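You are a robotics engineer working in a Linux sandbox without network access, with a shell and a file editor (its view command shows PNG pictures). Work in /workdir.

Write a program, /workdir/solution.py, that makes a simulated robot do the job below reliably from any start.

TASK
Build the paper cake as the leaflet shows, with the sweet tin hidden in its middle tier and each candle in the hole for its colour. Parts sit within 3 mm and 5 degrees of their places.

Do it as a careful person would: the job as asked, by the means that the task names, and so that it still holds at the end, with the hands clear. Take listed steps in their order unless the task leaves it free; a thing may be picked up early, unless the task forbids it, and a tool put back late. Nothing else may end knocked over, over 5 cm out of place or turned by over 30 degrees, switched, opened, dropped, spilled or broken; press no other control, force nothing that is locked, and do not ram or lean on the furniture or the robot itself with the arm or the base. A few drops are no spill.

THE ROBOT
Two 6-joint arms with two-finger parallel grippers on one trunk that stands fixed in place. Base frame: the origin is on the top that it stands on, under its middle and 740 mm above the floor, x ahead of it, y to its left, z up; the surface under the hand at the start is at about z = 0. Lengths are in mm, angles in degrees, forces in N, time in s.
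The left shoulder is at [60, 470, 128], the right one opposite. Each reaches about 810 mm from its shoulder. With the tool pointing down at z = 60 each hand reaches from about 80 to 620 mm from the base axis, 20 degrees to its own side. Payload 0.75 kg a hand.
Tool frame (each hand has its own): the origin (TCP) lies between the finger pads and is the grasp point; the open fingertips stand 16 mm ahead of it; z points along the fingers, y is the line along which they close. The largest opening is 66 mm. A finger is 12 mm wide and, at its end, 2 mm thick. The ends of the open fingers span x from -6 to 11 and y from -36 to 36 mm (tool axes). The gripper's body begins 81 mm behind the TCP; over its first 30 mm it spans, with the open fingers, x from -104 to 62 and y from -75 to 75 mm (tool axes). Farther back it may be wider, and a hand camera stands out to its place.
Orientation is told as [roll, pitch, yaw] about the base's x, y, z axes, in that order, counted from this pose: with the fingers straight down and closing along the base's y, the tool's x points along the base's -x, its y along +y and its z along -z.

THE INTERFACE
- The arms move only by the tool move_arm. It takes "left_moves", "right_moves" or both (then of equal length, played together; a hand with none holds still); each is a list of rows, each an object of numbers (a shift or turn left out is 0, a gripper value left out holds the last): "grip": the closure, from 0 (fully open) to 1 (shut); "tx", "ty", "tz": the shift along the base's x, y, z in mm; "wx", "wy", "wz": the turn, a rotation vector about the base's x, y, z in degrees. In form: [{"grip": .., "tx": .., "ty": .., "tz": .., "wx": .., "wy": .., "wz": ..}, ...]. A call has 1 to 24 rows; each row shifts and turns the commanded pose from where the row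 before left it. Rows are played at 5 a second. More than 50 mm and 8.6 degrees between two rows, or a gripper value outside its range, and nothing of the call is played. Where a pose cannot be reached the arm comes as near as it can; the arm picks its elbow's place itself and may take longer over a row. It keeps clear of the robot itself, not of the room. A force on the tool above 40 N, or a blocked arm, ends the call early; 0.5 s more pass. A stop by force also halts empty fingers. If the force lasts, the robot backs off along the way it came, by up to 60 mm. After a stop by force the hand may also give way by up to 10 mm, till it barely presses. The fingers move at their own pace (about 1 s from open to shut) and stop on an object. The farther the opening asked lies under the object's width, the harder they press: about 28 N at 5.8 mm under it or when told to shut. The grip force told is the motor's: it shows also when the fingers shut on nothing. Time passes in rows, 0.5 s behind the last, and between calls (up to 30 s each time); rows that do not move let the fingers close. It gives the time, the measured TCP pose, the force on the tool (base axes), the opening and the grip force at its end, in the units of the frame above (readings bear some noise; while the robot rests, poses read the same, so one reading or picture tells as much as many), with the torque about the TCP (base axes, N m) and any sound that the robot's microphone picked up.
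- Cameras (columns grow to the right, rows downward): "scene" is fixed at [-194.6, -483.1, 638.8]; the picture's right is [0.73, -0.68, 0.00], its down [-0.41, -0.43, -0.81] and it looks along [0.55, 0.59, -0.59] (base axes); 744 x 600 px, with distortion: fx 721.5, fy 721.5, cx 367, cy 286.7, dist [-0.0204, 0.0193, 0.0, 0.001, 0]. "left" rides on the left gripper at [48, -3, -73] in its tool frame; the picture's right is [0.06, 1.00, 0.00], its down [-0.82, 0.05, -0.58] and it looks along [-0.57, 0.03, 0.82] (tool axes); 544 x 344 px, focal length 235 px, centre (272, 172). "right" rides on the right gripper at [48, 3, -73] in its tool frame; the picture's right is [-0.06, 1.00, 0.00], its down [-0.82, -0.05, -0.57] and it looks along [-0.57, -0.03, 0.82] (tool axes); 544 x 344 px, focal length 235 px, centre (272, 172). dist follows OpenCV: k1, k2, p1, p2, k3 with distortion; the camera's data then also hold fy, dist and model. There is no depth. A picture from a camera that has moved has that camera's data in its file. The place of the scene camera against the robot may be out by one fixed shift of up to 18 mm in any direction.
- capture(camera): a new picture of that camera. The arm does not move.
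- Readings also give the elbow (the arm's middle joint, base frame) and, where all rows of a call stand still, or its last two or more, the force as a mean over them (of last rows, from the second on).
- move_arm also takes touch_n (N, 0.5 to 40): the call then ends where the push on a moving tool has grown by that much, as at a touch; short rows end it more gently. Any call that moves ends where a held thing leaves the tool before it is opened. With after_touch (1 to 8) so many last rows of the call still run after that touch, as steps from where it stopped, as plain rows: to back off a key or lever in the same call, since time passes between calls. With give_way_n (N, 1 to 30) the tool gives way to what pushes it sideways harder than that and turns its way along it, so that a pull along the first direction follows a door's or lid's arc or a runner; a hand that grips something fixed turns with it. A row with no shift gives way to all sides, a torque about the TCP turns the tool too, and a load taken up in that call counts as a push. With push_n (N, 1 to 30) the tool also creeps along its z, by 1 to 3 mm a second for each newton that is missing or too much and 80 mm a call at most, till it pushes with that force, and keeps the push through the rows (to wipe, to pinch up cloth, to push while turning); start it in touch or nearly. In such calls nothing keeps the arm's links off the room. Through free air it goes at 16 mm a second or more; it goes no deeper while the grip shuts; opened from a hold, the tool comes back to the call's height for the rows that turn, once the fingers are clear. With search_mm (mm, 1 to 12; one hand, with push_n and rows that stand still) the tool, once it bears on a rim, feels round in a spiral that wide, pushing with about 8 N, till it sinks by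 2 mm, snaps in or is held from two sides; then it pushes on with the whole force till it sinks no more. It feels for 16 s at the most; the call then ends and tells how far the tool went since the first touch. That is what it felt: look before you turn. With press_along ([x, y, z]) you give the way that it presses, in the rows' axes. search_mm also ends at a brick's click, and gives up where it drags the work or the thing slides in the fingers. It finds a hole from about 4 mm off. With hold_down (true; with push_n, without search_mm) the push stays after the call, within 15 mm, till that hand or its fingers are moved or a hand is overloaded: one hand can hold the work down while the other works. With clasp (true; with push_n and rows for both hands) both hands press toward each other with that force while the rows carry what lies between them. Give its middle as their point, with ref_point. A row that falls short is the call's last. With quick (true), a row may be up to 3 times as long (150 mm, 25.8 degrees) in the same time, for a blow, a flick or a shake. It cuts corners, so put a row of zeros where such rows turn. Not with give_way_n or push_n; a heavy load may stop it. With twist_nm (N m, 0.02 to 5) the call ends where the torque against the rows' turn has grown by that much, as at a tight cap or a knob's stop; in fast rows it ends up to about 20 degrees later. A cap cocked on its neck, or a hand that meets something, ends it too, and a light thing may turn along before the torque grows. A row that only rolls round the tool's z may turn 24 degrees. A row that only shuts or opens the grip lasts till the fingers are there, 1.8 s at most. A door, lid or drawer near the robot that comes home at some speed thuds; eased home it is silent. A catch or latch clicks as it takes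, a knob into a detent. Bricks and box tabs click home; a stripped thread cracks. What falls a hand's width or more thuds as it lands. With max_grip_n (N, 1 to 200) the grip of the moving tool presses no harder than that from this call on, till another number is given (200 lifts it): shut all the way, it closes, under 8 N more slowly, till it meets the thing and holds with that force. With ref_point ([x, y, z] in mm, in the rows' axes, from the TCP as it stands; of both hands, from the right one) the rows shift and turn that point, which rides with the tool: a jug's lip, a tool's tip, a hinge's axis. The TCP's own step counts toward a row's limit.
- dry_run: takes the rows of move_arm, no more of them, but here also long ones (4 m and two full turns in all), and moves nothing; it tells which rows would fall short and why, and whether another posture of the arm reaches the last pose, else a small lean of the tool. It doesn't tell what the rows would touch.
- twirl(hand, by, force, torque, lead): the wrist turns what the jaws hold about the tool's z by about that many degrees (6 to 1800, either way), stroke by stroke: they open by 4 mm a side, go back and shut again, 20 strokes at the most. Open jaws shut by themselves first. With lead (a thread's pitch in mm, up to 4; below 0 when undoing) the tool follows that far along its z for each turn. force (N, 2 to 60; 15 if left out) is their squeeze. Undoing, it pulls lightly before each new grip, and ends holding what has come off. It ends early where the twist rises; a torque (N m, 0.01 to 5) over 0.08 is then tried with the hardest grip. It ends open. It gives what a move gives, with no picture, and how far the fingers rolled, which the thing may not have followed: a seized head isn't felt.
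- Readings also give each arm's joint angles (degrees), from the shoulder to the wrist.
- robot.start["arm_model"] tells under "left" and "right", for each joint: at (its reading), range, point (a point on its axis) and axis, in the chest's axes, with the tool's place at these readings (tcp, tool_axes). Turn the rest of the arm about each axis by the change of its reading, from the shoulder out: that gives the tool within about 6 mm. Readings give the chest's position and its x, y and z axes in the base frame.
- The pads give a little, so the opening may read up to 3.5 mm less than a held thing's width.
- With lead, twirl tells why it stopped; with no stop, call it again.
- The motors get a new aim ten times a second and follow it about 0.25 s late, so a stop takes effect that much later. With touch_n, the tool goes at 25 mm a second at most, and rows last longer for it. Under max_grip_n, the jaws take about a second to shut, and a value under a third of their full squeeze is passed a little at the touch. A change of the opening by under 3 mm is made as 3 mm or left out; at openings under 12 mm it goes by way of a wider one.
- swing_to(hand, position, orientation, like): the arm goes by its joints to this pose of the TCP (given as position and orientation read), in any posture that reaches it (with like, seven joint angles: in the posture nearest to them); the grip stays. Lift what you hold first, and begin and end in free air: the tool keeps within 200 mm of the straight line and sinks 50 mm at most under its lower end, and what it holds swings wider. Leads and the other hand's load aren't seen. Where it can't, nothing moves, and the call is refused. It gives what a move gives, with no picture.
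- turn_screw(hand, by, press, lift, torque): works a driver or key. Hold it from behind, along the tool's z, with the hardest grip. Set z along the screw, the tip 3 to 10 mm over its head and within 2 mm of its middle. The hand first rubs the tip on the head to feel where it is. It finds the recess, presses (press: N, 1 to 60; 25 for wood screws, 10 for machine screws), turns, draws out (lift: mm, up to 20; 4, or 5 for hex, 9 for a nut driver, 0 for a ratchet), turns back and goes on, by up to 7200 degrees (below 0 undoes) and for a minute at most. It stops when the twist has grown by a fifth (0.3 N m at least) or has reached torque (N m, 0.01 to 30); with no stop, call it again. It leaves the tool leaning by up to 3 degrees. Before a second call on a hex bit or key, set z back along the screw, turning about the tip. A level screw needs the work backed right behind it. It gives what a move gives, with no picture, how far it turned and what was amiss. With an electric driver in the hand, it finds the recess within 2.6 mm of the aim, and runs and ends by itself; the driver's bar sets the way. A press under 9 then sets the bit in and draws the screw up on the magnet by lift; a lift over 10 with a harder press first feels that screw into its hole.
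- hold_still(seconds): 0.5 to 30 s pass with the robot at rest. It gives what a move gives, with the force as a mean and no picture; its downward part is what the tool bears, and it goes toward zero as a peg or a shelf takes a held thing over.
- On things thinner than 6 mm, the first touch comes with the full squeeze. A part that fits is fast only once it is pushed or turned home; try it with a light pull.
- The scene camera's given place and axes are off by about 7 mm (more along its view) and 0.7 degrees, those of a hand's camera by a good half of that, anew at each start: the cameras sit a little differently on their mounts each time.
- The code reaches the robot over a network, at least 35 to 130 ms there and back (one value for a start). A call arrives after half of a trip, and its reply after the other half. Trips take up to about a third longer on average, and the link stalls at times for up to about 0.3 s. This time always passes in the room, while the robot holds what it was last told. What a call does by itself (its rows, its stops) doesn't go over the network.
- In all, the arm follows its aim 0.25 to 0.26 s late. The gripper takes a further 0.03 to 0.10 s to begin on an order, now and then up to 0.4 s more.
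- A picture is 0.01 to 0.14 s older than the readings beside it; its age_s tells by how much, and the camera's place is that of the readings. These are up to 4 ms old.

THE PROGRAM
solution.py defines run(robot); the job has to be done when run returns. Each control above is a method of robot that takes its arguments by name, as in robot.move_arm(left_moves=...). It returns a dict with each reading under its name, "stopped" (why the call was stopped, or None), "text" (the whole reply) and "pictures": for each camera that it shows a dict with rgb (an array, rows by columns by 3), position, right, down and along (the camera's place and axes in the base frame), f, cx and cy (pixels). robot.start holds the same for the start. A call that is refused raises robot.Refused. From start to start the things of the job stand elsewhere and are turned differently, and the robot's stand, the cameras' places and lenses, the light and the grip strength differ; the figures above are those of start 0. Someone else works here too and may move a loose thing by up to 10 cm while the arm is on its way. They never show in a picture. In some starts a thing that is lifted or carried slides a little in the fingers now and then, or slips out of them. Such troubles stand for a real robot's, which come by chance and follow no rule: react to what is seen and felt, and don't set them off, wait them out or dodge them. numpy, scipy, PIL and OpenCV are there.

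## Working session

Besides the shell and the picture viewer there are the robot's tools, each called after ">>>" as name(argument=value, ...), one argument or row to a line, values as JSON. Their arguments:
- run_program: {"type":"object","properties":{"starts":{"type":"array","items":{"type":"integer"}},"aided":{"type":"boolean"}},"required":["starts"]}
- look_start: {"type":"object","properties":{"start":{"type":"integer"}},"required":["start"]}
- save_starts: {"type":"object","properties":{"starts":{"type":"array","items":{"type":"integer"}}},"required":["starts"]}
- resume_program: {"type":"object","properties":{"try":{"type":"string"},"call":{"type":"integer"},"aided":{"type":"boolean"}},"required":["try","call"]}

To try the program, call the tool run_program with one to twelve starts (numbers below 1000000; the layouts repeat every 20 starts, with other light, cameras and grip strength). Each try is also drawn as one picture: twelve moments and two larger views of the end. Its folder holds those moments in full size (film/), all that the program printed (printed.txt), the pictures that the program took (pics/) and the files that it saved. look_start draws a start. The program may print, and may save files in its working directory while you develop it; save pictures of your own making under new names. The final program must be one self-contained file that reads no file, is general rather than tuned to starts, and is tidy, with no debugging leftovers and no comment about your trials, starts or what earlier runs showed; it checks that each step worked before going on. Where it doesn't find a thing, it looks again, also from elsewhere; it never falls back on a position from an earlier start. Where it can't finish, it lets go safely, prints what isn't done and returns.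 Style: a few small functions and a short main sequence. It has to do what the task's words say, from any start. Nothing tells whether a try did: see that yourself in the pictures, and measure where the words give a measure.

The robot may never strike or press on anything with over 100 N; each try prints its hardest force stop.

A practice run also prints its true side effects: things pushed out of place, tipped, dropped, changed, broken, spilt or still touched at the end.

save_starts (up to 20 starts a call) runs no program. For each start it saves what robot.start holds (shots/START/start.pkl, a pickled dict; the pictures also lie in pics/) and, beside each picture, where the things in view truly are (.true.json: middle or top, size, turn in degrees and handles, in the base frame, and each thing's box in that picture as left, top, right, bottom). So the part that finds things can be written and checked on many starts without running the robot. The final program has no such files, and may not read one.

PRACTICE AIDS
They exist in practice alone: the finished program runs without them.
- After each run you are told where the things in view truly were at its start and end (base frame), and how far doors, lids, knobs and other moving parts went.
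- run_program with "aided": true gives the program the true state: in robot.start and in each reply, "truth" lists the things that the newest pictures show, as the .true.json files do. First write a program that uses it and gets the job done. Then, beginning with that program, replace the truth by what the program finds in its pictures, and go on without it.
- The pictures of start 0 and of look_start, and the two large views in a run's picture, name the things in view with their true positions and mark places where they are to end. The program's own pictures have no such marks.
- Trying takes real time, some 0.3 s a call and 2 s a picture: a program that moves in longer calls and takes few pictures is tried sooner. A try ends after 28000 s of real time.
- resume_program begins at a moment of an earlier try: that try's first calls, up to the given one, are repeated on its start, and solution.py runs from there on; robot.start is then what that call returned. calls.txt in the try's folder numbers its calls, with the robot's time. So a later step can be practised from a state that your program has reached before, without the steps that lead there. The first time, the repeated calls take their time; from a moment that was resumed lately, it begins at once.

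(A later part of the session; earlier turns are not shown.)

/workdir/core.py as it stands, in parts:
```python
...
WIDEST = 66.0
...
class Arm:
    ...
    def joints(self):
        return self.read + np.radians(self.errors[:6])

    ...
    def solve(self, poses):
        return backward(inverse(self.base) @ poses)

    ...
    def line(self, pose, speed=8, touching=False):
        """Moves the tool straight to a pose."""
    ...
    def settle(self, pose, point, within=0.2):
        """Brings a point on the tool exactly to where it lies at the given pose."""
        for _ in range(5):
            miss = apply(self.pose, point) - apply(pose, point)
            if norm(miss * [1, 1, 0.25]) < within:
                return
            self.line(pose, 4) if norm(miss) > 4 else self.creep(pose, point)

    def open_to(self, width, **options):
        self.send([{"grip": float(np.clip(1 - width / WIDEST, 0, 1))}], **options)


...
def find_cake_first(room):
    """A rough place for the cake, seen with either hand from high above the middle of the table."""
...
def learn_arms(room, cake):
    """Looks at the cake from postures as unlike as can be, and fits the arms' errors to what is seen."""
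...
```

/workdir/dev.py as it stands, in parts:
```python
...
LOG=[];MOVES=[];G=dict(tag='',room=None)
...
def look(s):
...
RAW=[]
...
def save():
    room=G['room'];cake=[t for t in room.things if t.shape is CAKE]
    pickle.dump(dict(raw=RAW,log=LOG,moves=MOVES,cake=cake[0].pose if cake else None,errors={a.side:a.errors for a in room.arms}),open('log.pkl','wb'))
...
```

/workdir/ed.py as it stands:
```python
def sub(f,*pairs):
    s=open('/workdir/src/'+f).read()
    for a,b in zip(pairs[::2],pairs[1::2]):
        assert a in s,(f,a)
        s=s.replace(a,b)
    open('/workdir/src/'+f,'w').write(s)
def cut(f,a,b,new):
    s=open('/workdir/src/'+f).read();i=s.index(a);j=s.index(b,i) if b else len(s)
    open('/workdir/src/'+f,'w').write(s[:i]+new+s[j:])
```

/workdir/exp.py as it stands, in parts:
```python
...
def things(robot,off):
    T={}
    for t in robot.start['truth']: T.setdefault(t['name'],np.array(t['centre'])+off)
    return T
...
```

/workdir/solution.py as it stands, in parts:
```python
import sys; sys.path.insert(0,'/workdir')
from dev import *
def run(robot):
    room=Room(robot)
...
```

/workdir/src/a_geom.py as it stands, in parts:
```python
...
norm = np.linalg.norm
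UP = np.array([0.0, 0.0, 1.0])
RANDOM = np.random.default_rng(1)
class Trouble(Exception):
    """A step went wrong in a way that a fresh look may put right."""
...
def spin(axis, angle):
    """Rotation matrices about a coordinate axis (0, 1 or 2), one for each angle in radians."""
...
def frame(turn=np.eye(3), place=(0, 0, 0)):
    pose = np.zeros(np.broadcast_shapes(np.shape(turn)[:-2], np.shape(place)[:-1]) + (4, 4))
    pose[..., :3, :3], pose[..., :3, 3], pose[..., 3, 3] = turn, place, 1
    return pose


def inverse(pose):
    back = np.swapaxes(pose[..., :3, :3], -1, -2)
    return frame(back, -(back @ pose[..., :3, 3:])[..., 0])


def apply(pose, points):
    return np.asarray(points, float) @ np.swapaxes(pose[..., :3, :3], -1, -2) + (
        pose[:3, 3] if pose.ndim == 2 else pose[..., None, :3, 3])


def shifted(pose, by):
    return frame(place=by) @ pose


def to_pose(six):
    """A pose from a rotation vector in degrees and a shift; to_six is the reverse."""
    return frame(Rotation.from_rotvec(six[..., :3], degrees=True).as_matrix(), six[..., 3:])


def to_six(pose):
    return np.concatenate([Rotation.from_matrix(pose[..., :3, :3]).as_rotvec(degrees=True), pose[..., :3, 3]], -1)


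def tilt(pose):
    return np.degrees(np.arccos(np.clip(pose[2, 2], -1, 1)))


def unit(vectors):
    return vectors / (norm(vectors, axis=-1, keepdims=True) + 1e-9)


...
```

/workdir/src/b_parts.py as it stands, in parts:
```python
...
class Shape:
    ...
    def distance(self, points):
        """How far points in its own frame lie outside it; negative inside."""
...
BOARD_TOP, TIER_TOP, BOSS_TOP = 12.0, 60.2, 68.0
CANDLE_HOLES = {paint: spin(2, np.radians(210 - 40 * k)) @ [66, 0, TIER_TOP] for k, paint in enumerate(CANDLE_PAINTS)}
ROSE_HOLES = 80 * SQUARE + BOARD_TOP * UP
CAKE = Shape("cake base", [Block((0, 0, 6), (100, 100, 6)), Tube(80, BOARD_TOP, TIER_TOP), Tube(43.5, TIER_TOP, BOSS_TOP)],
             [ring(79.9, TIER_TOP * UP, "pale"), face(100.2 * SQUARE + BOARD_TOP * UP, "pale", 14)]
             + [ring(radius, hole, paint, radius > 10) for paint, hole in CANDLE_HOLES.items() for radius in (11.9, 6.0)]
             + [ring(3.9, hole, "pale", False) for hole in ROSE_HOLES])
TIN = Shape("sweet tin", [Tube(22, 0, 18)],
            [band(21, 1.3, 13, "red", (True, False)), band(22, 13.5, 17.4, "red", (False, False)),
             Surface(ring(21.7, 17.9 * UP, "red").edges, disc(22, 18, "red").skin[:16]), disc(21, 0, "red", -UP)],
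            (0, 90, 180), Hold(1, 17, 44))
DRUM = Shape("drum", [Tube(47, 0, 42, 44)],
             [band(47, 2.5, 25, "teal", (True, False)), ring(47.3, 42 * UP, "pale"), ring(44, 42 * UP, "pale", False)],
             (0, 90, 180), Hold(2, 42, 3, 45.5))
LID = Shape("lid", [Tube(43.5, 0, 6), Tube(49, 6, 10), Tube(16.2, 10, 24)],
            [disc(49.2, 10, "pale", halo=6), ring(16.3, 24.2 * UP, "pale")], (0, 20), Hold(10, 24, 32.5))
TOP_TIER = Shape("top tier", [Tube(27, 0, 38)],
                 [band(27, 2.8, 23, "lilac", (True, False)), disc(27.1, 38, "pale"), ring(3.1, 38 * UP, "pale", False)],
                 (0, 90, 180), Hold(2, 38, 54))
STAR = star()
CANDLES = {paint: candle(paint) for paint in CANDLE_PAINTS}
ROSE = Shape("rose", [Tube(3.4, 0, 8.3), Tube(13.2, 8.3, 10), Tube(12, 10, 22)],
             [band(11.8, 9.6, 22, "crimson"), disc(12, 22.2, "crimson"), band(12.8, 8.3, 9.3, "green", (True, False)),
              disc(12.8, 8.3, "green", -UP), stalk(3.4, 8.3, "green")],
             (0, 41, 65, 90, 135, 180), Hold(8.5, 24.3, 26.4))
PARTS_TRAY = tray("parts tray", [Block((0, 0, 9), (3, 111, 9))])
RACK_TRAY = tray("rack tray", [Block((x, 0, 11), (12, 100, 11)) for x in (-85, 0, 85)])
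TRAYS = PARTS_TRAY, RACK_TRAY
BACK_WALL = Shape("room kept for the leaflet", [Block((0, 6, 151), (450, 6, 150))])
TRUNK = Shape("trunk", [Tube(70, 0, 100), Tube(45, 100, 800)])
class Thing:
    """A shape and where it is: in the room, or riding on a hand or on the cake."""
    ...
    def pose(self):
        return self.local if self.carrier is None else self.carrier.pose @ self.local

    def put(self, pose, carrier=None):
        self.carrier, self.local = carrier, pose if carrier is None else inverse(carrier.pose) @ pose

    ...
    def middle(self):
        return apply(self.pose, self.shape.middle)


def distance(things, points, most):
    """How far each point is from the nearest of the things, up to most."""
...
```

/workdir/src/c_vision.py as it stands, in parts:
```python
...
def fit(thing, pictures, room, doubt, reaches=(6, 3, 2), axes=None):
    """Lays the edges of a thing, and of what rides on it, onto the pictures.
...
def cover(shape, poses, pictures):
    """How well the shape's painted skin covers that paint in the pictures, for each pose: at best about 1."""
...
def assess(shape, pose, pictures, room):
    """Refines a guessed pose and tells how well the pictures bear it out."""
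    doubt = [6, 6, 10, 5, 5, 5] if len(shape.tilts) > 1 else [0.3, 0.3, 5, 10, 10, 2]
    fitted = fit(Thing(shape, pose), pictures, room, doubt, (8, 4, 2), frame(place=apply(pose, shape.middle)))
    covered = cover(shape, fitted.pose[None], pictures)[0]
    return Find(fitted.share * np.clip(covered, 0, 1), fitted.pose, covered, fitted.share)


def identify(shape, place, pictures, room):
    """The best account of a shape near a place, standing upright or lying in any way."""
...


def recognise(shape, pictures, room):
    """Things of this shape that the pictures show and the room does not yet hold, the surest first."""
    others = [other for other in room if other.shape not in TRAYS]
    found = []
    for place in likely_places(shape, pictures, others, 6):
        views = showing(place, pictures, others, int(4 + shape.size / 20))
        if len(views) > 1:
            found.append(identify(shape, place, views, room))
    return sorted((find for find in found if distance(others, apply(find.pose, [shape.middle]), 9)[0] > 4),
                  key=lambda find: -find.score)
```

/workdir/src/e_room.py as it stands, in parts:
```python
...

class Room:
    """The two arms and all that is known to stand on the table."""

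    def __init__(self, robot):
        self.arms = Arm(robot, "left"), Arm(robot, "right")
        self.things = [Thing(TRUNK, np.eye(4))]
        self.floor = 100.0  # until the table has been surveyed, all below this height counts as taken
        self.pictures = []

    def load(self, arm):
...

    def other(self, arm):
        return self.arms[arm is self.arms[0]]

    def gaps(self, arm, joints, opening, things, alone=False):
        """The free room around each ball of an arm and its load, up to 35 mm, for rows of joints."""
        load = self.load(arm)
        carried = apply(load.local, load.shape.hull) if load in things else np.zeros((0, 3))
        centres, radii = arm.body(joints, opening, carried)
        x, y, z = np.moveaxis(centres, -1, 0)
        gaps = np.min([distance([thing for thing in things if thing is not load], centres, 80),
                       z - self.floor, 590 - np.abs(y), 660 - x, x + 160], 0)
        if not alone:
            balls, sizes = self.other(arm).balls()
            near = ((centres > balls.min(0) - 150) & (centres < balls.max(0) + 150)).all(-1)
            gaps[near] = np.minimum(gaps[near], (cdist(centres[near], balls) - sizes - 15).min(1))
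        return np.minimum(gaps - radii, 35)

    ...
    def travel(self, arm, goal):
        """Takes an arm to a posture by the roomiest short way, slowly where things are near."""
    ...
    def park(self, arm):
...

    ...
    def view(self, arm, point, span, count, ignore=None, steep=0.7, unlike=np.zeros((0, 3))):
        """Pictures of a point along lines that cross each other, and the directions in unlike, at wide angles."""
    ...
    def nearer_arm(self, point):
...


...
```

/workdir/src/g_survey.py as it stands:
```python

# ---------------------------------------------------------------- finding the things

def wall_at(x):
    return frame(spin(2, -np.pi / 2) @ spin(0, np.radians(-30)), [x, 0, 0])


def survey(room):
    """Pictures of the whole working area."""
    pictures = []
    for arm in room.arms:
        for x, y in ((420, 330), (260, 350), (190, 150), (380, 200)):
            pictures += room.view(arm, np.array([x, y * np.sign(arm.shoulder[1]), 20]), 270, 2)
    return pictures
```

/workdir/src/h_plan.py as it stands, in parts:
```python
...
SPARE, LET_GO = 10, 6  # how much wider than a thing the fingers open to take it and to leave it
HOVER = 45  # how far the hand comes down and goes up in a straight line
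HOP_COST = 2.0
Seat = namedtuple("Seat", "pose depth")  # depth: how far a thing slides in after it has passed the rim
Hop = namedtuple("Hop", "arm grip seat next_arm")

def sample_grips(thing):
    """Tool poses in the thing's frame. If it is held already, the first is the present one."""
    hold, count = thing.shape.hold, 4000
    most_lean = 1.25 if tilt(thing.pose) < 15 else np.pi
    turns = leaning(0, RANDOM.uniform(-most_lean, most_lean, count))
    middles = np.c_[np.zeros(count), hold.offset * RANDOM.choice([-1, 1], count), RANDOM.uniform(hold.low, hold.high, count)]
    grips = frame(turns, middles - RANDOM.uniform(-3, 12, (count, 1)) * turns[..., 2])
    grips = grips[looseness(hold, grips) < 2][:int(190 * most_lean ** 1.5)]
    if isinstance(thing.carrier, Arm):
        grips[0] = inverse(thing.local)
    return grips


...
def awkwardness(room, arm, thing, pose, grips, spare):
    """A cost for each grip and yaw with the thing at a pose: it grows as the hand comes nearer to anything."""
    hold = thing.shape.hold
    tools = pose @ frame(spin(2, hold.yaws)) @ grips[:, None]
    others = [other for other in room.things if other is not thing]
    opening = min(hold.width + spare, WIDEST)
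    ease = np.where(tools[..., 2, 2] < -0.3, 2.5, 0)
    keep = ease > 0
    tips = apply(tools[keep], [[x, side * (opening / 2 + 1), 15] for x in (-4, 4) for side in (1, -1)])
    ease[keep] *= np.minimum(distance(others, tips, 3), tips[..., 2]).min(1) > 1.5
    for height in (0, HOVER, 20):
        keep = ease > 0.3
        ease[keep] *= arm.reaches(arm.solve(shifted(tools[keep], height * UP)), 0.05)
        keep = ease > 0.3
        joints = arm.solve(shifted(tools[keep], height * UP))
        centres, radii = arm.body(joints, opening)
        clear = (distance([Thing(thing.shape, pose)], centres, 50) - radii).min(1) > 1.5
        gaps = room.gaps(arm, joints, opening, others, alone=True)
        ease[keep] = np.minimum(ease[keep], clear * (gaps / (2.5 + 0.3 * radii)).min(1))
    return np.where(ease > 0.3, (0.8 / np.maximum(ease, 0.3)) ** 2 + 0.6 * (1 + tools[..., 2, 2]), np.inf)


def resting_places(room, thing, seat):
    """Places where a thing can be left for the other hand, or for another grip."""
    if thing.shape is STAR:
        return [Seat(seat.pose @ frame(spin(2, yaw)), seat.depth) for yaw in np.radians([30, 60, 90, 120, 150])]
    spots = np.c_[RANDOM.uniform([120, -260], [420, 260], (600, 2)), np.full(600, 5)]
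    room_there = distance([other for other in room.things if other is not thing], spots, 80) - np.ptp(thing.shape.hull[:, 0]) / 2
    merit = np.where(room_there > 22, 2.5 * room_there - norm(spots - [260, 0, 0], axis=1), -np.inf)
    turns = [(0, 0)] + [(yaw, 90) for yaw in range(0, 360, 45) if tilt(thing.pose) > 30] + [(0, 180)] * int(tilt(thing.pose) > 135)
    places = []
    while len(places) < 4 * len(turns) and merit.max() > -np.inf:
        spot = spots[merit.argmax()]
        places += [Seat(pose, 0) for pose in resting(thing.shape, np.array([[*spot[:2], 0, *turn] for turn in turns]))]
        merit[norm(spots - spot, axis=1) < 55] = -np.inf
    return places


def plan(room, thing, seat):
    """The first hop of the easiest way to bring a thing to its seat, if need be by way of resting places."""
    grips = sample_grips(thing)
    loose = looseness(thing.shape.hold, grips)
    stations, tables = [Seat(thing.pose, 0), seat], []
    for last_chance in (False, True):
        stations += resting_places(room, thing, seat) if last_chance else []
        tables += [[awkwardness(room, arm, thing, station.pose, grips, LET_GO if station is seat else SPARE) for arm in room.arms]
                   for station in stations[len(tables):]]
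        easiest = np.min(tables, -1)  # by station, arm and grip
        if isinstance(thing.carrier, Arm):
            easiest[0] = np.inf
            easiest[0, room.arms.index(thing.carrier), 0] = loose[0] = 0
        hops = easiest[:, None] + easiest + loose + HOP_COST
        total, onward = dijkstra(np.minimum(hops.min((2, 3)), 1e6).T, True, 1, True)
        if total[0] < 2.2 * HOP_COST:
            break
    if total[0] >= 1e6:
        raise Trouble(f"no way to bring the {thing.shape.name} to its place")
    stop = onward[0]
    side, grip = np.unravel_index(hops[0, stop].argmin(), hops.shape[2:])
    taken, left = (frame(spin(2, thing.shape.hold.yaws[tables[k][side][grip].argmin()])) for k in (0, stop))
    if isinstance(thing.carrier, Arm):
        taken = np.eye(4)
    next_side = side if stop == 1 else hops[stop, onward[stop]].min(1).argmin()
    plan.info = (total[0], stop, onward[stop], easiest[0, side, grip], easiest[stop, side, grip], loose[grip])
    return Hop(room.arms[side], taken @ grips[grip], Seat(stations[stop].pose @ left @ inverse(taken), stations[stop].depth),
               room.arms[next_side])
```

```bash
cd /workdir && python - <<'E'
from ed import *
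sub('e_room.py',"z - self.floor,","z - self.floor * (not alone),",
"""            balls, sizes = self.other(arm).balls()
            near""","""            balls, sizes = self.other(arm).balls()
            if self.load(self.other(arm)):
                balls, sizes = np.vstack([balls, balls - HOVER * UP]), np.tile(sizes, 2)
            near""",
"self.floor = 100.0  # until the table has been surveyed, all below this height counts as taken","self.floor = 100.0  # free moves stay above this height; it is lowered once the table has been surveyed",
"class Room:","HOVER = 45  # how far a hand comes down and goes up in a straight line\n\n\nclass Room:",
"        self.pictures = []\n","        self.pictures, self.cake = [], None\n")
sub('h_plan.py',"HOVER = 45  # how far the hand comes down and goes up in a straight line\n","",
'Seat = namedtuple("Seat", "pose depth")  # depth: how far a thing slides in after it has passed the rim','Seat = namedtuple("Seat", "pose depth base", defaults=[0, None])  # depth: how far it slides in past the rim of base',
"[Seat(seat.pose @ frame(spin(2, yaw)), seat.depth) for","[seat._replace(pose=seat.pose @ frame(spin(2, yaw))) for",
"Seat(pose, 0) for","Seat(pose) for","Seat(thing.pose, 0)","Seat(thing.pose)",
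"Seat(stations[stop].pose @ left @ inverse(taken), stations[stop].depth)","stations[stop]._replace(pose=stations[stop].pose @ left @ inverse(taken))",
"min(hold.width + spare, WIDEST)","opened(hold, spare)",
"def sample_grips",'''def opened(hold, spare):
    return np.clip(hold.width + spare, 13, WIDEST)


def sample_grips''')
open('src/g_survey.py','w').write('''

# ---------------------------------------------------------------- finding the things

def wall_at(x):
    return frame(spin(2, -np.pi / 2) @ spin(0, np.radians(-30)), [x, 0, 0])


def survey(room):
    """Pictures of the whole working area, from new places each time."""
    pictures = []
    for arm in room.arms:
        for x, y in ((420, 330), (260, 330), (210, 150), (380, 190)):
            pictures += room.view(arm, np.array([x, y * np.sign(arm.shoulder[1]), 20]), 250, 2, steep=0.8)
    return pictures


def likely(find):
    return find.share > 0.27 and find.covered > 0.1


def take_stock(room, shapes):
    """Puts a thing into the room for each of the shapes, looking again while any is missing."""
    for _ in range(3):
        room.pictures += survey(room)
        for shape in dict.fromkeys(shapes):
            for find in recognise(shape, room.pictures, room.things) if len(room.all(shape)) < shapes.count(shape) else []:
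                known, found = room.all(shape), Thing(shape, find.pose)
                if likely(find) and len(known) < shapes.count(shape) and all(
                        norm(other.middle - found.middle) > shape.size for other in known):
                    room.things.append(found)
        if all(len(room.all(shape)) == shapes.count(shape) for shape in shapes):
            break


def get_to_know(room):
    """Finds the cake, learns the arms' errors on it, and then finds everything else."""
    wall = Thing(BACK_WALL, wall_at(470))
    room.things.append(wall)
    room.cake = Thing(CAKE, level(find_cake_first(room)))
    room.things.append(room.cake)
    wall.put(wall_at(max(470, room.cake.middle[0] + 110)))
    learn_arms(room, room.cake)
    take_stock(room, [DRUM, TOP_TIER, LID, TIN, STAR, *[ROSE] * 4, *CANDLES.values(), TRAY, TRAY])
    for tray in room.all(TRAY):
        if sum(norm(thing.middle - tray.middle) < 150 for thing in room.things if thing.shape in CANDLES.values()) > 2:
            tray.shape = RACK_TRAY
    wall.put(wall_at(15 + max(apply(thing.pose, thing.shape.hull)[:, 0].max() for thing in room.things if thing is not wall)))
    room.floor = 30


def seek(room, thing):
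    """Searches for a thing that is not where it was: first around that place, then everywhere."""
    others, pictures = [other for other in room.things if other is not thing], []
    for search in range(3):
        pictures += survey(room) if search else room.view(room.nearer_arm(thing.middle), thing.middle * [1, 1, 0.3], 260, 4)
        for find in recognise(thing.shape, pictures, others):
            if likely(find):
                return thing.put(find.pose)
    raise Trouble(f"the {thing.shape.name} is nowhere to be seen")


def examine(room, arm, thing):
    """Looks closely at a thing, and corrects its pose and those of its neighbours."""
    pictures = room.view(arm, thing.middle, 105 + 1.3 * thing.shape.size, 3, thing)
    others = [other for other in room.things if other is not thing]
    for other in others:
        if other.carrier is None and len(other.shape.edges) and distance([other], thing.middle[None], 80)[0] < 60:
            doubt = [3, 3, 3, 3, 3, 3] if other.shape is ROSE else [0.1, 0.1, 1, 2, 2, 0.5]
            fitted = fit(other, pictures, room.things, doubt)
            if fitted.share > 0.4 and fitted.count > 30:
                other.put(fitted.pose)
    find = max(assess(thing.shape, thing.pose, pictures, others), identify(thing.shape, thing.middle, pictures, others),
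               key=lambda find: find.score)
    note("examine", thing, find)
    if not likely(find):
        seek(room, thing)
        raise Trouble(f"the {thing.shape.name} had moved")
    thing.put(find.pose)
''')
sub('e_room.py',"    def other(self, arm):",'''    def all(self, shape):
        return [thing for thing in self.things if thing.shape is shape]

    def other(self, arm):''')
sub('b_parts.py','PARTS_TRAY = tray("parts tray"','TRAY = tray("tray"','TRAYS = PARTS_TRAY, RACK_TRAY\n','')
sub('c_vision.py',"other.shape not in TRAYS","other.shape not in (TRAY, RACK_TRAY)")
sub('a_geom.py',"def unit(vectors)",'''def level(pose):
    """A pose stood flat on the table."""
    return frame(spin(2, np.arctan2(pose[1, 0], pose[0, 0])), pose[:3, 3] * [1, 1, 0])


def note(*what):
    pass


def unit(vectors)''')
open('src/i_handle.py','w').write('''

# ---------------------------------------------------------------- taking and leaving things

GRIP_FORCE = 14


def confirm(room, arm, thing):
    """One more look, to be sure that the thing has not moved."""
    fitted = fit(thing, [arm.look()], room.things, [2, 2, 2, 2, 2, 2], (5, 3, 2))
    note("confirm", thing, fitted)
    if fitted.share < 0.15 or norm(apply(fitted.pose, thing.shape.middle) - thing.middle) > 4:
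        raise Trouble(f"the {thing.shape.name} is not where it was")


def holds(arm, thing):
    return -4.5 < arm.opening - thing.shape.hold.width < 3 and arm.opening > 1


def pick(room, arm, thing, grip):
    target = thing.pose @ grip
    room.park(room.other(arm))
    arm.open_to(opened(thing.shape.hold, SPARE))
    room.travel(arm, arm.solve(shifted(target, HOVER * UP)))
    confirm(room, arm, thing)
    for height in (min(HOVER - 8, sunk_into(thing, target) + 4), 0):
        arm.line(shifted(target, height * UP), 5)
        arm.settle(shifted(target, height * UP), np.zeros(3), 0.6)
    arm.open_to(0, max_grip_n=GRIP_FORCE)
    note("gripped", thing, arm.opening, to_six(inverse(target) @ arm.pose))
    if not holds(arm, thing):
        raise Trouble(f"the fingers missed the {thing.shape.name}")
    thing.put(arm.pose @ inverse(grip), arm)
    arm.line(shifted(arm.pose, HOVER * UP), 5)


def sunk_into(thing, tool):
    """How far the fingertips of a tool lie below the top of a thing."""
    return apply(thing.pose, thing.shape.hull)[:, 2].max() - apply(tool, [[-5, 0, 16], [5, 0, 16]])[:, 2].min()


def measure_held(room, arm, thing, base, pictures):
    """Finds how the held thing lies against the base that it is to go on, whatever the arms' errors are."""
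    for picture in pictures:
        for landmark, doubt in ((room.cake, [0.2, 0.2, 0.7, 2, 2, 1]), (base or room.cake, [0.05] * 3 + [0.5] * 3)):
            seen = fit(landmark, [picture], room.things, doubt, (5, 3, 2), frame(place=thing.pose[:3, 3]))
            if seen.count > 20 and seen.share > 0.3:
                picture.correction = landmark.pose @ inverse(seen.pose) @ picture.correction
    slips = arm.pose @ to_pose(RANDOM.normal(size=(800, 6)) * [0, 12, 0, 4, 0, 5]) @ thing.local
    guesses = thing.pose, slips[cover(thing.shape, slips, pictures).argmax()]
    others = [other for other in room.things if other is not thing]
    fitted = max((fit(Thing(thing.shape, guess), pictures, others, [1, 5, 1, 3, 1, 3], (6, 3, 2, 2), arm.pose)
                  for guess in guesses), key=lambda fitted: fitted.count)
    note("held", thing, fitted, pictures)
    if fitted.share < 0.15:
        raise Trouble(f"cannot see how the {thing.shape.name} lies in the hand")
    thing.put(fitted.pose, arm)


def lower(arm, most):
    """Lowers the hand in small steps till something holds it up."""
    start = arm.pose
    for depth in np.arange(3, most + 3, 3):
        arm.line(shifted(start, -depth * UP), 2, touching=True)
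        note("lower", depth, arm.pose[:3, 3] - start[:3, 3])
        if arm.pose[2, 3] - (start[2, 3] - depth) > 2.5:
            break
    arm.line(arm.pose, 2)


def set_down(room, arm, thing, seat):
    def above(height):
        return shifted(seat.pose, height * UP) @ inverse(thing.local)

    helper = room.other(arm)
    room.park(helper)
    room.travel(arm, arm.solve(above(HOVER)))
    pictures = room.view(helper, seat.pose[:3, 3] + (seat.depth + 12) * UP, 190, 1, thing, 0.5, arm.pose[:3, [0, 2]].T)
    measure_held(room, arm, thing, seat.base, pictures + [arm.look()])
    for attempt in range(8):
        arm.line(above(seat.depth + 12), 5)
        arm.line(above(seat.depth + 5), 3)
        measure_held(room, arm, thing, seat.base, [helper.look(), arm.look()])
        aside = 0.45 * attempt ** 0.5 * spin(2, 2.4 * attempt)[:, 0]
        arm.settle(shifted(above(seat.depth + 2.5), aside), thing.local[:3, 3], 0.2 if seat.depth else 1)
        note("settled", to_six(inverse(seat.pose) @ thing.pose))
        lower(arm, seat.depth + 8)
        note("lowered", to_six(inverse(seat.pose) @ thing.pose))
        if not seat.depth or thing.pose[2, 3] < seat.pose[2, 3] + seat.depth - 3:
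            break
    else:
        raise Trouble(f"the {thing.shape.name} does not go in")
    let_go(arm, thing, LET_GO if seat.base else SPARE)


def let_go(arm, thing, spare):
    thing.put(thing.pose)
    arm.open_to(opened(thing.shape.hold, spare))
    arm.line(shifted(arm.pose, HOVER * UP), 5)


def recover(room, thing):
    """After trouble: opens hands that hold nothing and lifts both hands clear."""
    for arm in room.arms:
        if thing.carrier is arm and not holds(arm, thing):
            thing.put(thing.pose)
        if not room.load(arm) and arm.opening < opened(thing.shape.hold, LET_GO) - 2:
            arm.open_to(opened(thing.shape.hold, SPARE))
        if room.gaps(arm, arm.joints[None], arm.opening, room.things).min() < 8:
            arm.line(shifted(arm.pose, 30 * UP), 4)


def in_place(thing, seat):
    off = inverse(seat.pose) @ thing.pose
    yaw = np.degrees(np.arcsin(abs(off[1, 0]))) * (thing.shape is STAR)
    note("in place?", thing, apply(off, thing.shape.middle) - thing.shape.middle, tilt(off), yaw)
    return norm(apply(off, thing.shape.middle) - thing.shape.middle) < 2.3 and max(tilt(off), yaw) < 4.2


def bring(room, thing, seat_now):
    """Takes a thing to its seat, hop by hop, till a close look shows it there."""
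    arm = room.nearer_arm(thing.middle)
    for _ in range(8):
        try:
            if not isinstance(thing.carrier, Arm):
                examine(room, arm, thing)
                if in_place(thing, seat_now()):
                    thing.put(thing.pose, room.cake)
                    return True
            hop = plan(room, thing, seat_now())
            note("plan", thing, hop, plan.info)
            if hop.arm is arm and thing.carrier is not arm:
                pick(room, arm, thing, hop.grip)
            if thing.carrier is hop.arm:
                set_down(room, hop.arm, thing, hop.seat)
                arm = hop.next_arm
            else:
                arm = hop.arm
        except Trouble as trouble:
            print(trouble)
            recover(room, thing)
    return False
''')
open('src/y_main.py','w').write('''

# ---------------------------------------------------------------- the job

def steps(room):
    """The leaflet's steps: a shape, the shape that it goes on, where on that, and how deep it slides in."""
    yield TIN, CAKE, BOSS_TOP * UP, 0
    yield DRUM, CAKE, TIER_TOP * UP, BOSS_TOP - TIER_TOP
    yield LID, DRUM, 36 * UP, 6
    yield TOP_TIER, LID, 10 * UP, 14
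    yield STAR, TOP_TIER, 14 * UP, 24
    for paint, hole in CANDLE_HOLES.items():
        yield CANDLES[paint], CAKE, hole - 14 * UP, 14
    for hole in sorted(ROSE_HOLES, key=lambda hole: -apply(room.cake.pose, hole)[1]):
        yield ROSE, CAKE, hole - 8.3 * UP, 8.3


def build(room):
    for shape, base_shape, place, depth in steps(room):
        base = room.all(base_shape)[0]
        thing = max((thing for thing in room.all(shape) if thing.carrier is None), key=lambda thing: tilt(thing.pose))
        if not bring(room, thing, lambda: Seat(frame(room.cake.pose[:3, :3], apply(base.pose, place)), depth, base)):
            raise Trouble(f"the {shape.name} is not in its place")


def run(robot):
    room = Room(robot)
    try:
        get_to_know(room)
        build(room)
    except Trouble as trouble:
        print("Not done:", trouble)
    for arm in room.arms:
        room.park(arm)
''')
s=open('dev.py').read()
s+='''
import builtins
OUT=open('notes.txt','w')
def fmt(w,th=None):
    if isinstance(w,Thing): return w.shape.name
    if isinstance(w,Find): return f"c{w.covered:.2f} s{w.share:.2f} t{tilt(w.pose):.1f} mid{apply(w.pose,th.shape.middle).round(1)} moved{(apply(w.pose,th.shape.middle)-th.middle).round(1)}"
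    if isinstance(w,Fit):
        ax=th.carrier.pose if isinstance(th.carrier,Arm) else frame(place=th.middle)
        return f"s{w.share:.2f} n{w.count} d{to_six(inverse(ax)@w.pose@inverse(th.pose)@ax).round(1)} tip{(w.pose[:3,3]-th.pose[:3,3]).round(2)}"
    if isinstance(w,Hop):
        g=w.grip;return f"{w.arm.side} lean{np.degrees(np.arctan2(g[2,0],-g[2,2]))*-1:.0f} z{g[2,3]:.0f} to{w.seat.pose[:3,3].round()} t{tilt(w.seat.pose):.0f}"
    if isinstance(w,list): return ' '.join(f"#{p.n}:{(apply(p.correction,th.pose[:3,3])-th.pose[:3,3]).round(1)}" for p in w)
    if isinstance(w,tuple): return str(np.array(w).round(1))
    if isinstance(w,float): return f'{w:.1f}'
    return str(w)
def note(*w):
    th=next((x for x in w if isinstance(x,Thing)),None);G['tag']=w[0]
    print(f'[{len(RAW)-1} #{len(LOG)-1}]',*[fmt(x,th) for x in w],file=OUT,flush=True)
core.note=note
def pr(*w): builtins.print(*w);note('TROUBLE',*[str(x) for x in w])
core.print=pr
def run(robot):
    try: core.run(robot)
    finally: save();note('cpu',time.process_time())
'''
open('dev.py','w').write(s)
open('solution.py','w').write("import sys; sys.path.insert(0,'/workdir')\nfrom dev import run\n")
E
./build.sh; sed -i 's/PARTS_TRAY/TRAY/' t*.py; python -c "import core"
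```

```text
(no output)
```

>>> run_program(
  starts=[0,4],
  aided=true,
)

```text
start 0: the program ran to its end; ended at 1870 s after 1092 calls; force stops 0; side effects: none; picture: runs/011_start0/film.png
truly, at the start (base frame, mm): paper cake base middle [400.0, 44.0, 34.0], turned -95.0 degrees; middle tier drum middle [430.0, 247.0, 29.0], turned -95.0 degrees; sweet tin middle [418.0, 389.0, 17.0], turned 56.0 degrees; tier lid middle [296.0, 258.0, 20.0], turned -95.0 degrees; top tier middle [307.0, 374.0, 27.0], turned -95.0 degrees; star topper middle [445.0, -308.0, 45.0], turned -91.0 degrees; red paper candle middle [447.0, -200.0, 46.0], turned -91.0 degrees; orange paper candle middle [361.0, -252.0, 46.0], turned -91.0 degrees; yellow paper candle middle [363.0, -144.0, 46.0], turned -91.0 degrees; green paper candle middle [446.0, -254.0, 46.0], turned -91.0 degrees; blue paper candle middle [360.0, -306.0, 46.0], turned -91.0 degrees; purple paper candle middle [448.0, -146.0, 46.0], turned -91.0 degrees; pink paper candle middle [362.0, -198.0, 46.0], turned -91.0 degrees; paper rose middle [189.0, -86.0, 12.0], turned -24.0 degrees; paper rose middle [251.0, -151.0, 21.0], turned -65.0 degrees; paper rose middle [332.0, -314.0, 20.0], turned -19.0 degrees
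truly, at the end (base frame, mm): paper cake base middle [400.0, 43.0, 34.0], turned -95.0 degrees; middle tier drum middle [400.0, 43.0, 81.0], turned 23.0 degrees; tier lid middle [400.0, 42.0, 107.0], turned 75.0 degrees; top tier middle [400.0, 43.0, 124.0], turned -102.0 degrees; star topper middle [400.0, 43.0, 163.0], turned 85.0 degrees; red paper candle middle [447.0, -200.0, 46.0], turned -91.0 degrees; orange paper candle middle [361.0, -252.0, 46.0], turned -91.0 degrees; yellow paper candle middle [363.0, -144.0, 46.0], turned -91.0 degrees; green paper candle middle [446.0, -254.0, 46.0], turned -91.0 degrees; blue paper candle middle [360.0, -306.0, 46.0], turned -91.0 degrees; purple paper candle middle [448.0, -146.0, 46.0], turned -91.0 degrees; pink paper candle middle [362.0, -198.0, 46.0], turned -91.0 degrees; paper rose middle [189.0, -86.0, 12.0], turned -24.0 degrees; paper rose middle [251.0, -151.0, 21.0], turned -64.0 degrees; paper rose middle [332.0, -314.0, 20.0], turned -19.0 degrees; paper rose middle [181.0, -201.0, 12.0], turned -64.0 degrees
the top tier does not go in
the star does not go in
the left arm cannot reach that far
Not done: the star is not in its place

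start 4: the program ran to its end; ended at 859 s after 320 calls; force stops 0; side effects: none; picture: runs/011_start4/film.png
truly, at the start (base frame, mm): paper cake base middle [304.0, 50.0, 34.0], turned 175.0 degrees; middle tier drum middle [433.0, 252.0, 29.0], turned -87.0 degrees; sweet tin middle [411.0, 374.0, 17.0], turned -141.0 degrees; tier lid middle [299.0, 245.0, 20.0], turned -87.0 degrees; top tier middle [330.0, 364.0, 27.0], turned 133.0 degrees; star topper middle [450.0, -296.0, 45.0], turned -90.0 degrees; red paper candle middle [450.0, -188.0, 46.0], turned -90.0 degrees; orange paper candle middle [365.0, -242.0, 46.0], turned -90.0 degrees; yellow paper candle middle [365.0, -134.0, 46.0], turned -90.0 degrees; green paper candle middle [450.0, -242.0, 46.0], turned -90.0 degrees; blue paper candle middle [365.0, -296.0, 46.0], turned -90.0 degrees; purple paper candle middle [450.0, -134.0, 46.0], turned -90.0 degrees; pink paper candle middle [365.0, -188.0, 46.0], turned -90.0 degrees; paper rose middle [298.0, -351.0, 13.0], turned -176.0 degrees; paper rose middle [191.0, -193.0, 12.0], turned -178.0 degrees; paper rose middle [193.0, -132.0, 12.0], turned -101.0 degrees
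truly, at the end (base frame, mm): paper cake base middle [234.0, 21.0, 34.0], turned 172.0 degrees; middle tier drum middle [433.0, 252.0, 29.0], turned -87.0 degrees; sweet tin middle [306.0, 52.0, 69.0], turned 41.0 degrees; tier lid middle [299.0, 245.0, 20.0], turned -87.0 degrees; top tier middle [330.0, 364.0, 27.0], turned 133.0 degrees; star topper middle [450.0, -296.0, 45.0], turned -90.0 degrees; red paper candle middle [450.0, -188.0, 46.0], turned -90.0 degrees; orange paper candle middle [365.0, -242.0, 46.0], turned -90.0 degrees; yellow paper candle middle [365.0, -134.0, 46.0], turned -90.0 degrees; green paper candle middle [450.0, -242.0, 46.0], turned -90.0 degrees; blue paper candle middle [365.0, -296.0, 46.0], turned -90.0 degrees; purple paper candle middle [450.0, -134.0, 46.0], turned -90.0 degrees; pink paper candle middle [365.0, -188.0, 46.0], turned -90.0 degrees; paper rose middle [298.0, -351.0, 13.0], turned -176.0 degrees; paper rose middle [191.0, -193.0, 12.0], turned -178.0 degrees; paper rose middle [193.0, -132.0, 12.0], turned -101.0 degrees
no way to bring the sweet tin to its place
no way to bring the sweet tin to its place
no way to bring the sweet tin to its place
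no way to bring the sweet tin to its place
no way to bring the sweet tin to its place
no way to bring the sweet tin to its place
no way to bring the sweet tin to its place
Not done: the sweet tin is not in its place
```

```bash
cd /workdir && head -75 runs/011_start0/notes.txt | cut -c1-170; head -24 runs/011_start4/notes.txt | cut -c1-170
```

```text
[123 #39] examine sweet tin c0.46 s0.66 t0.3 mid[410.  393.9  16.4] moved[ 0.1 -0.1  0.3]
[123 #39] in place? sweet tin [-346.23  -13.01  -60.59] 0.3 0.0
[123 #39] plan sweet tin left lean1 z21 to[395.  48.  68.] t0 [    3.5     1.  -9999.      0.2     0.2     1.1]
[127 #40] confirm sweet tin s0.88 n28 d[-0.4  1.4 -0.  -0.6 -0.1  0.9] tip[-0.79 -0.14  0.93]
[132 #40] gripped sweet tin 46.8 [-0.61 -0.25  0.09  0.59  0.72  1.25]
[138 #42] held sweet tin s0.36 n24 d[ 1.  -4.9 -0.  -1.9  1.7  5.5] tip[-2.8  -2.88 -5.35] #41:[ 0.2 -0.4  0.1] #42:[-0.2 -0.5  0. ]
[142 #44] held sweet tin s0.42 n28 d[ 1.1  0.1  0.   0.3  0.3 -1.2] tip[0.16 0.29 1.18] #43:[0.4 0.2 0.7] #44:[-0.   0.4 -0. ]
[143 #44] settled [ 0.08  0.26 -0.07 -0.34  0.23  2.21]
[144 #44] lower 3 [ 1.07  0.58 -1.66]
[145 #44] lower 6 [ 0.86  1.06 -6.34]
[146 #44] lower 9 [ 1.36  1.04 -8.06]
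[147 #44] lowered [ 0.87  0.58  0.13 -1.99  0.15 -4.79]
[158 #47] examine sweet tin c0.42 s0.71 t0.6 mid[396.8  50.6  75.6] moved[0.1 2.1 3.4]
[158 #47] in place? sweet tin [-3.15  1.54 -1.19] 0.6 0.0
[158 #47] plan sweet tin left lean-3 z22 to[395.  48.  68.] t0 [    3.7     1.  -9999.      0.2     0.1     1.4]
[161 #48] confirm sweet tin s0.91 n29 d[ 0.1  0.4  0.  -0.2  0.2 -0.2] tip[-0.27  0.25 -0.25]
[174 #48] gripped sweet tin 42.5 [ 0.16  0.43 -0.11  0.88  0.87  5.2 ]
[179 #50] held sweet tin s0.39 n25 d[-0.1  4.7 -0.1 -6.3  0.5 -3.3] tip[3.18 3.42 2.94] #49:[-0.  -0.4 -0. ] #50:[0.5 0.5 0.9]
[183 #52] held sweet tin s0.48 n29 d[-0.1 -2.7  0.   5.1 -0.4 -1.7] tip[-2.98 -2.99  1.9 ] #51:[0.2 0.3 0.3] #52:[ 0.2 -0.1 -0.1]
[185 #52] settled [-0.02  0.03 -0.26  0.29  0.    2.15]
[186 #52] lower 3 [ 0.26  0.78 -2.8 ]
[187 #52] lower 6 [ 0.25  1.18 -3.78]
[188 #52] lower 9 [ 1.15 -0.03 -4.04]
[189 #52] lowered [-0.13  0.21  0.23  1.28 -0.56 -1.19]
[201 #55] examine sweet tin c0.53 s0.84 t0.5 mid[396.1  47.3  75.7] moved[-0.3 -0.8  0.1]
[201 #55] in place? sweet tin [ 0.11  1.26 -1.2 ] 0.5 0.0
[209 #58] examine drum c0.44 s0.84 t0.1 mid[422.9 251.3  29.1] moved[-0.4  0.1  0.2]
[209 #58] in place? drum [-205.43   11.4   -52.02] 0.1 0.0
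[209 #58] plan drum left lean-1 z31 to[395.  47.  60.] t0 [    2.4     1.  -9999.      0.1     0.1     0.2]
[214 #59] confirm drum s0.99 n66 d[ 0.3  0.  -0.   0.2  0.1 -0.1] tip[ 0.19  0.21 -0.09]
[218 #59] gripped drum 2.3 [ 0.36  0.15  0.17  0.21 -0.31 -0.23]
[224 #61] held drum s0.86 n116 d[ 0.  -0.   0.1  4.  -0.4 -0.5] tip[-4.    0.98  0.6 ] #60:[-0.3 -0.4 -0.2] #61:[-0.9 -0.2  0.8]
[228 #63] held drum s0.72 n115 d[-0.   0.  -0.1 -0.9  0.2  0.4] tip[ 0.9  -0.14 -0.46] #62:[-0.7 -0.  -0.4] #63:[-0.1 -0.4  0.2]
[233 #63] settled [-0.65  2.7  -0.05 -0.33  0.32  9.27]
[234 #63] lower 3.0 [ 1.29 -1.31 -0.28]
[235 #63] lowered [-1.43  2.19  0.03  1.66 -3.35 12.04]
[239 #65] held drum s0.73 n115 d[ 0.  -0.   0.   0.2  0.2  0.3] tip[-0.11  0.29 -0.28] #64:[-1.6  0.7 -1.1] #65:[-0.2 -0.2 -0.1]
[244 #65] settled [-0.28 -0.67 -0.35  0.37  0.45 10.64]
[245 #65] lower 3.0 [-0.43 -0.92 -2.75]
[246 #65] lower 6.0 [-0.54 -1.03 -5.65]
[247 #65] lower 9.0 [-0.64 -0.55 -9.98]
[248 #65] lower 12.0 [ -0.15  -0.95 -10.4 ]
[249 #65] lower 15.0 [  0.25  -0.86 -11.74]
[250 #65] lowered [-0.5  -0.45 -0.4  -0.47 -0.03  0.05]
[261 #68] examine drum c0.31 s0.89 t0.2 mid[394.9  47.   80.9] moved[ 0.7 -0.3 -0.3]
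[261 #68] in place? drum [ 0.71 -0.29 -0.18] 0.1 0.0
[269 #71] examine lid c2.86 s0.91 t0.1 mid[289.2 260.8  20. ] moved[-0.5 -0.6  0.4]
[269 #71] in place? lid [-204.58 -122.62  -88.08] 0.2 0.0
[269 #71] plan lid left lean4 z28 to[395.  47.  96.] t0 [    3.2     1.  -9999.      0.1     0.1     1. ]
[273 #72] confirm lid s0.91 n58 d[ 0.2 -0.1  0.   0.4 -0.6  0.1] tip[ 0.39 -0.54  0.06]
[284 #72] gripped lid 34.7 [-0.48 -0.28 -1.1   0.08  0.52  1.  ]
[291 #74] held lid s0.55 n63 d[-2.  -0.4  0.1  1.  -1.8  0.4] tip[-0.59 -0.91 -0.44] #73:[ 0.3 -0.  -0.2] #74:[-0.5 -1.1 -0.3]
[295 #76] held lid s0.46 n54 d[-0.2  0.1  0.  -0.7  0.8 -0.1] tip[0.47 0.95 0.1 ] #75:[ 0.4  1.  -0. ] #76:[-0.   0.  -0.3]
[300 #76] settled [ 0.36  0.85  0.16 -0.62  0.12  8.23]
[301 #76] lower 3 [-0.21 -1.11 -0.86]
[302 #76] lower 6 [-0.23 -0.73 -4.63]
[303 #76] lower 9 [-0.05 -0.65 -7.65]
[304 #76] lower 12 [ 0.05 -0.56 -9.05]
[305 #76] lowered [ 0.45  1.35  0.19 -1.64  0.13  0.46]
[318 #79] examine lid c1.85 s0.81 t0.3 mid[394.9  47.2 107.1] moved[-0.2  1.5 -1.3]
[318 #79] in place? lid [-0.12 -0.01 -0.63] 0.2 0.0
[326 #82] examine top tier c1.09 s0.86 t0.3 mid[297.9 373.1  27.3] moved[-1.2 -5.   0.3]
[326 #82] in place? top tier [-317.06 -123.08  -96.68] 0.3 0.0
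[326 #82] plan top tier left lean8 z24 to[395.  47. 105.] t0 [    2.4     1.  -9999.      0.1     0.1     0.1]
[329 #83] confirm top tier s0.72 n55 d[ 0.2 -0.7 -0.   0.2  0.3 -0.4] tip[ 0.4   0.37 -0.41]
[338 #83] gripped top tier 52.3 [ 0.33 -0.68  0.18 -1.18  0.06  1.26]
[343 #85] held top tier s0.58 n83 d[-0.4  0.6  0.1  1.5 -0.1 -1.9] tip[-1.89 -0.77  1.64] #84:[ 0.2 -0.1  0.5] #85:[-0.3 -0.3  0.5]
[347 #87] held top tier s0.52 n74 d[ 0.  -0.7 -0.   0.1  0.3  0.2] tip[ 0.08  0.41 -0.27] #86:[0.4 0.2 1.1] #87:[-0.3  0.1  0.1]
[352 #87] settled [-0.7   0.16  0.55  0.45  0.15 16.97]
[353 #87] lower 3 [ 0.71 -1.1   0.25]
[354 #87] lowered [-1.29  0.14  0.67  0.69 -2.19 17.58]
[358 #89] held top tier s0.54 n76 d[ 0.2  0.6 -0.  -0.2  0.2 -0.2] tip[-0.09  0.05  0.21] #88:[-0.   0.9  1.4] #89:[-0.3  0.2  0.4]
[363 #89] settled [ 1.52 -2.89  0.25 -0.43  2.05 14.88]
[364 #89] lower 3 [ 0.53 -1.3  -0.97]
[365 #89] lower 6 [ 0.15 -2.   -1.88]
[232 #76] examine sweet tin c0.54 s0.78 t0.2 mid[391.9 332.   17.3] moved[0.5 0.2 0.7]
[232 #76] in place? sweet tin [ -76.56 -333.44  -59.73] 0.2 0.0
[232 #76] plan sweet tin left lean-4 z20 to[257.  18.  68.] t0 [    3.4     1.  -9999.      0.1     0.3     0.9]
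[236 #77] confirm sweet tin s0.97 n31 d[-1.3 -1.3 -0.  -0.5  0.1  0.2] tip[-0.26 -0.06  0.23]
[247 #77] gripped sweet tin 42.7 [ 0.39 -0.16  0.09 -0.47  0.24  1.9 ]
[254 #79] held sweet tin s0.29 n18 d[ 0.1  0.2  0.   1.3  0.  -2.1] tip[ 0.88 -0.73  2.24] #78:[ 0.  -0.1  0.2] #79:[0. 0. 0.]
[258 #81] held sweet tin s0.31 n19 d[ 0.1 -0.   0.  -0.1  0.   0.1] tip[-0.06  0.03 -0.1 ] #80:[-0.6 -0.3 -0.6] #81:[0. 0. 0.]
[258 #81] settled [-0.    0.27 -0.26  0.39  0.14  4.62]
[259 #81] lower 3 [-0.1   0.29 -2.82]
[260 #81] lower 6 [-0.33  0.5  -4.73]
[261 #81] lower 9 [ 1.03  0.78 -7.56]
[262 #81] lowered [ 0.01  0.32  0.17 -2.88  0.02 -3.33]
[274 #84] examine sweet tin c0.57 s0.79 t0.7 mid[258.9  19.7  68.7] moved[ 0.1 -0.1 -5. ]
[274 #84] in place? sweet tin [-1.52 -2.38 -8.29] 0.7 0.0
[274 #84] TROUBLE no way to bring the sweet tin to its place
[281 #87] examine sweet tin c0.56 s0.67 t0.8 mid[258.6  19.7  68.7] moved[-0.3  0.  -0. ]
[281 #87] in place? sweet tin [-1.23 -2.35 -8.31] 0.8 0.0
[281 #87] TROUBLE no way to bring the sweet tin to its place
[288 #90] examine sweet tin c0.42 s0.73 t0.3 mid[258.8  19.7  69.1] moved[ 0.2 -0.1  0.4]
[288 #90] in place? sweet tin [-1.44 -2.32 -7.93] 0.3 0.0
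[288 #90] TROUBLE no way to bring the sweet tin to its place
[296 #93] examine sweet tin c0.55 s0.82 t0.5 mid[258.8  19.7  68.9] moved[ 0.  -0.  -0.1]
[296 #93] in place? sweet tin [-1.45 -2.32 -8.05] 0.5 0.0
[296 #93] TROUBLE no way to bring the sweet tin to its place
```

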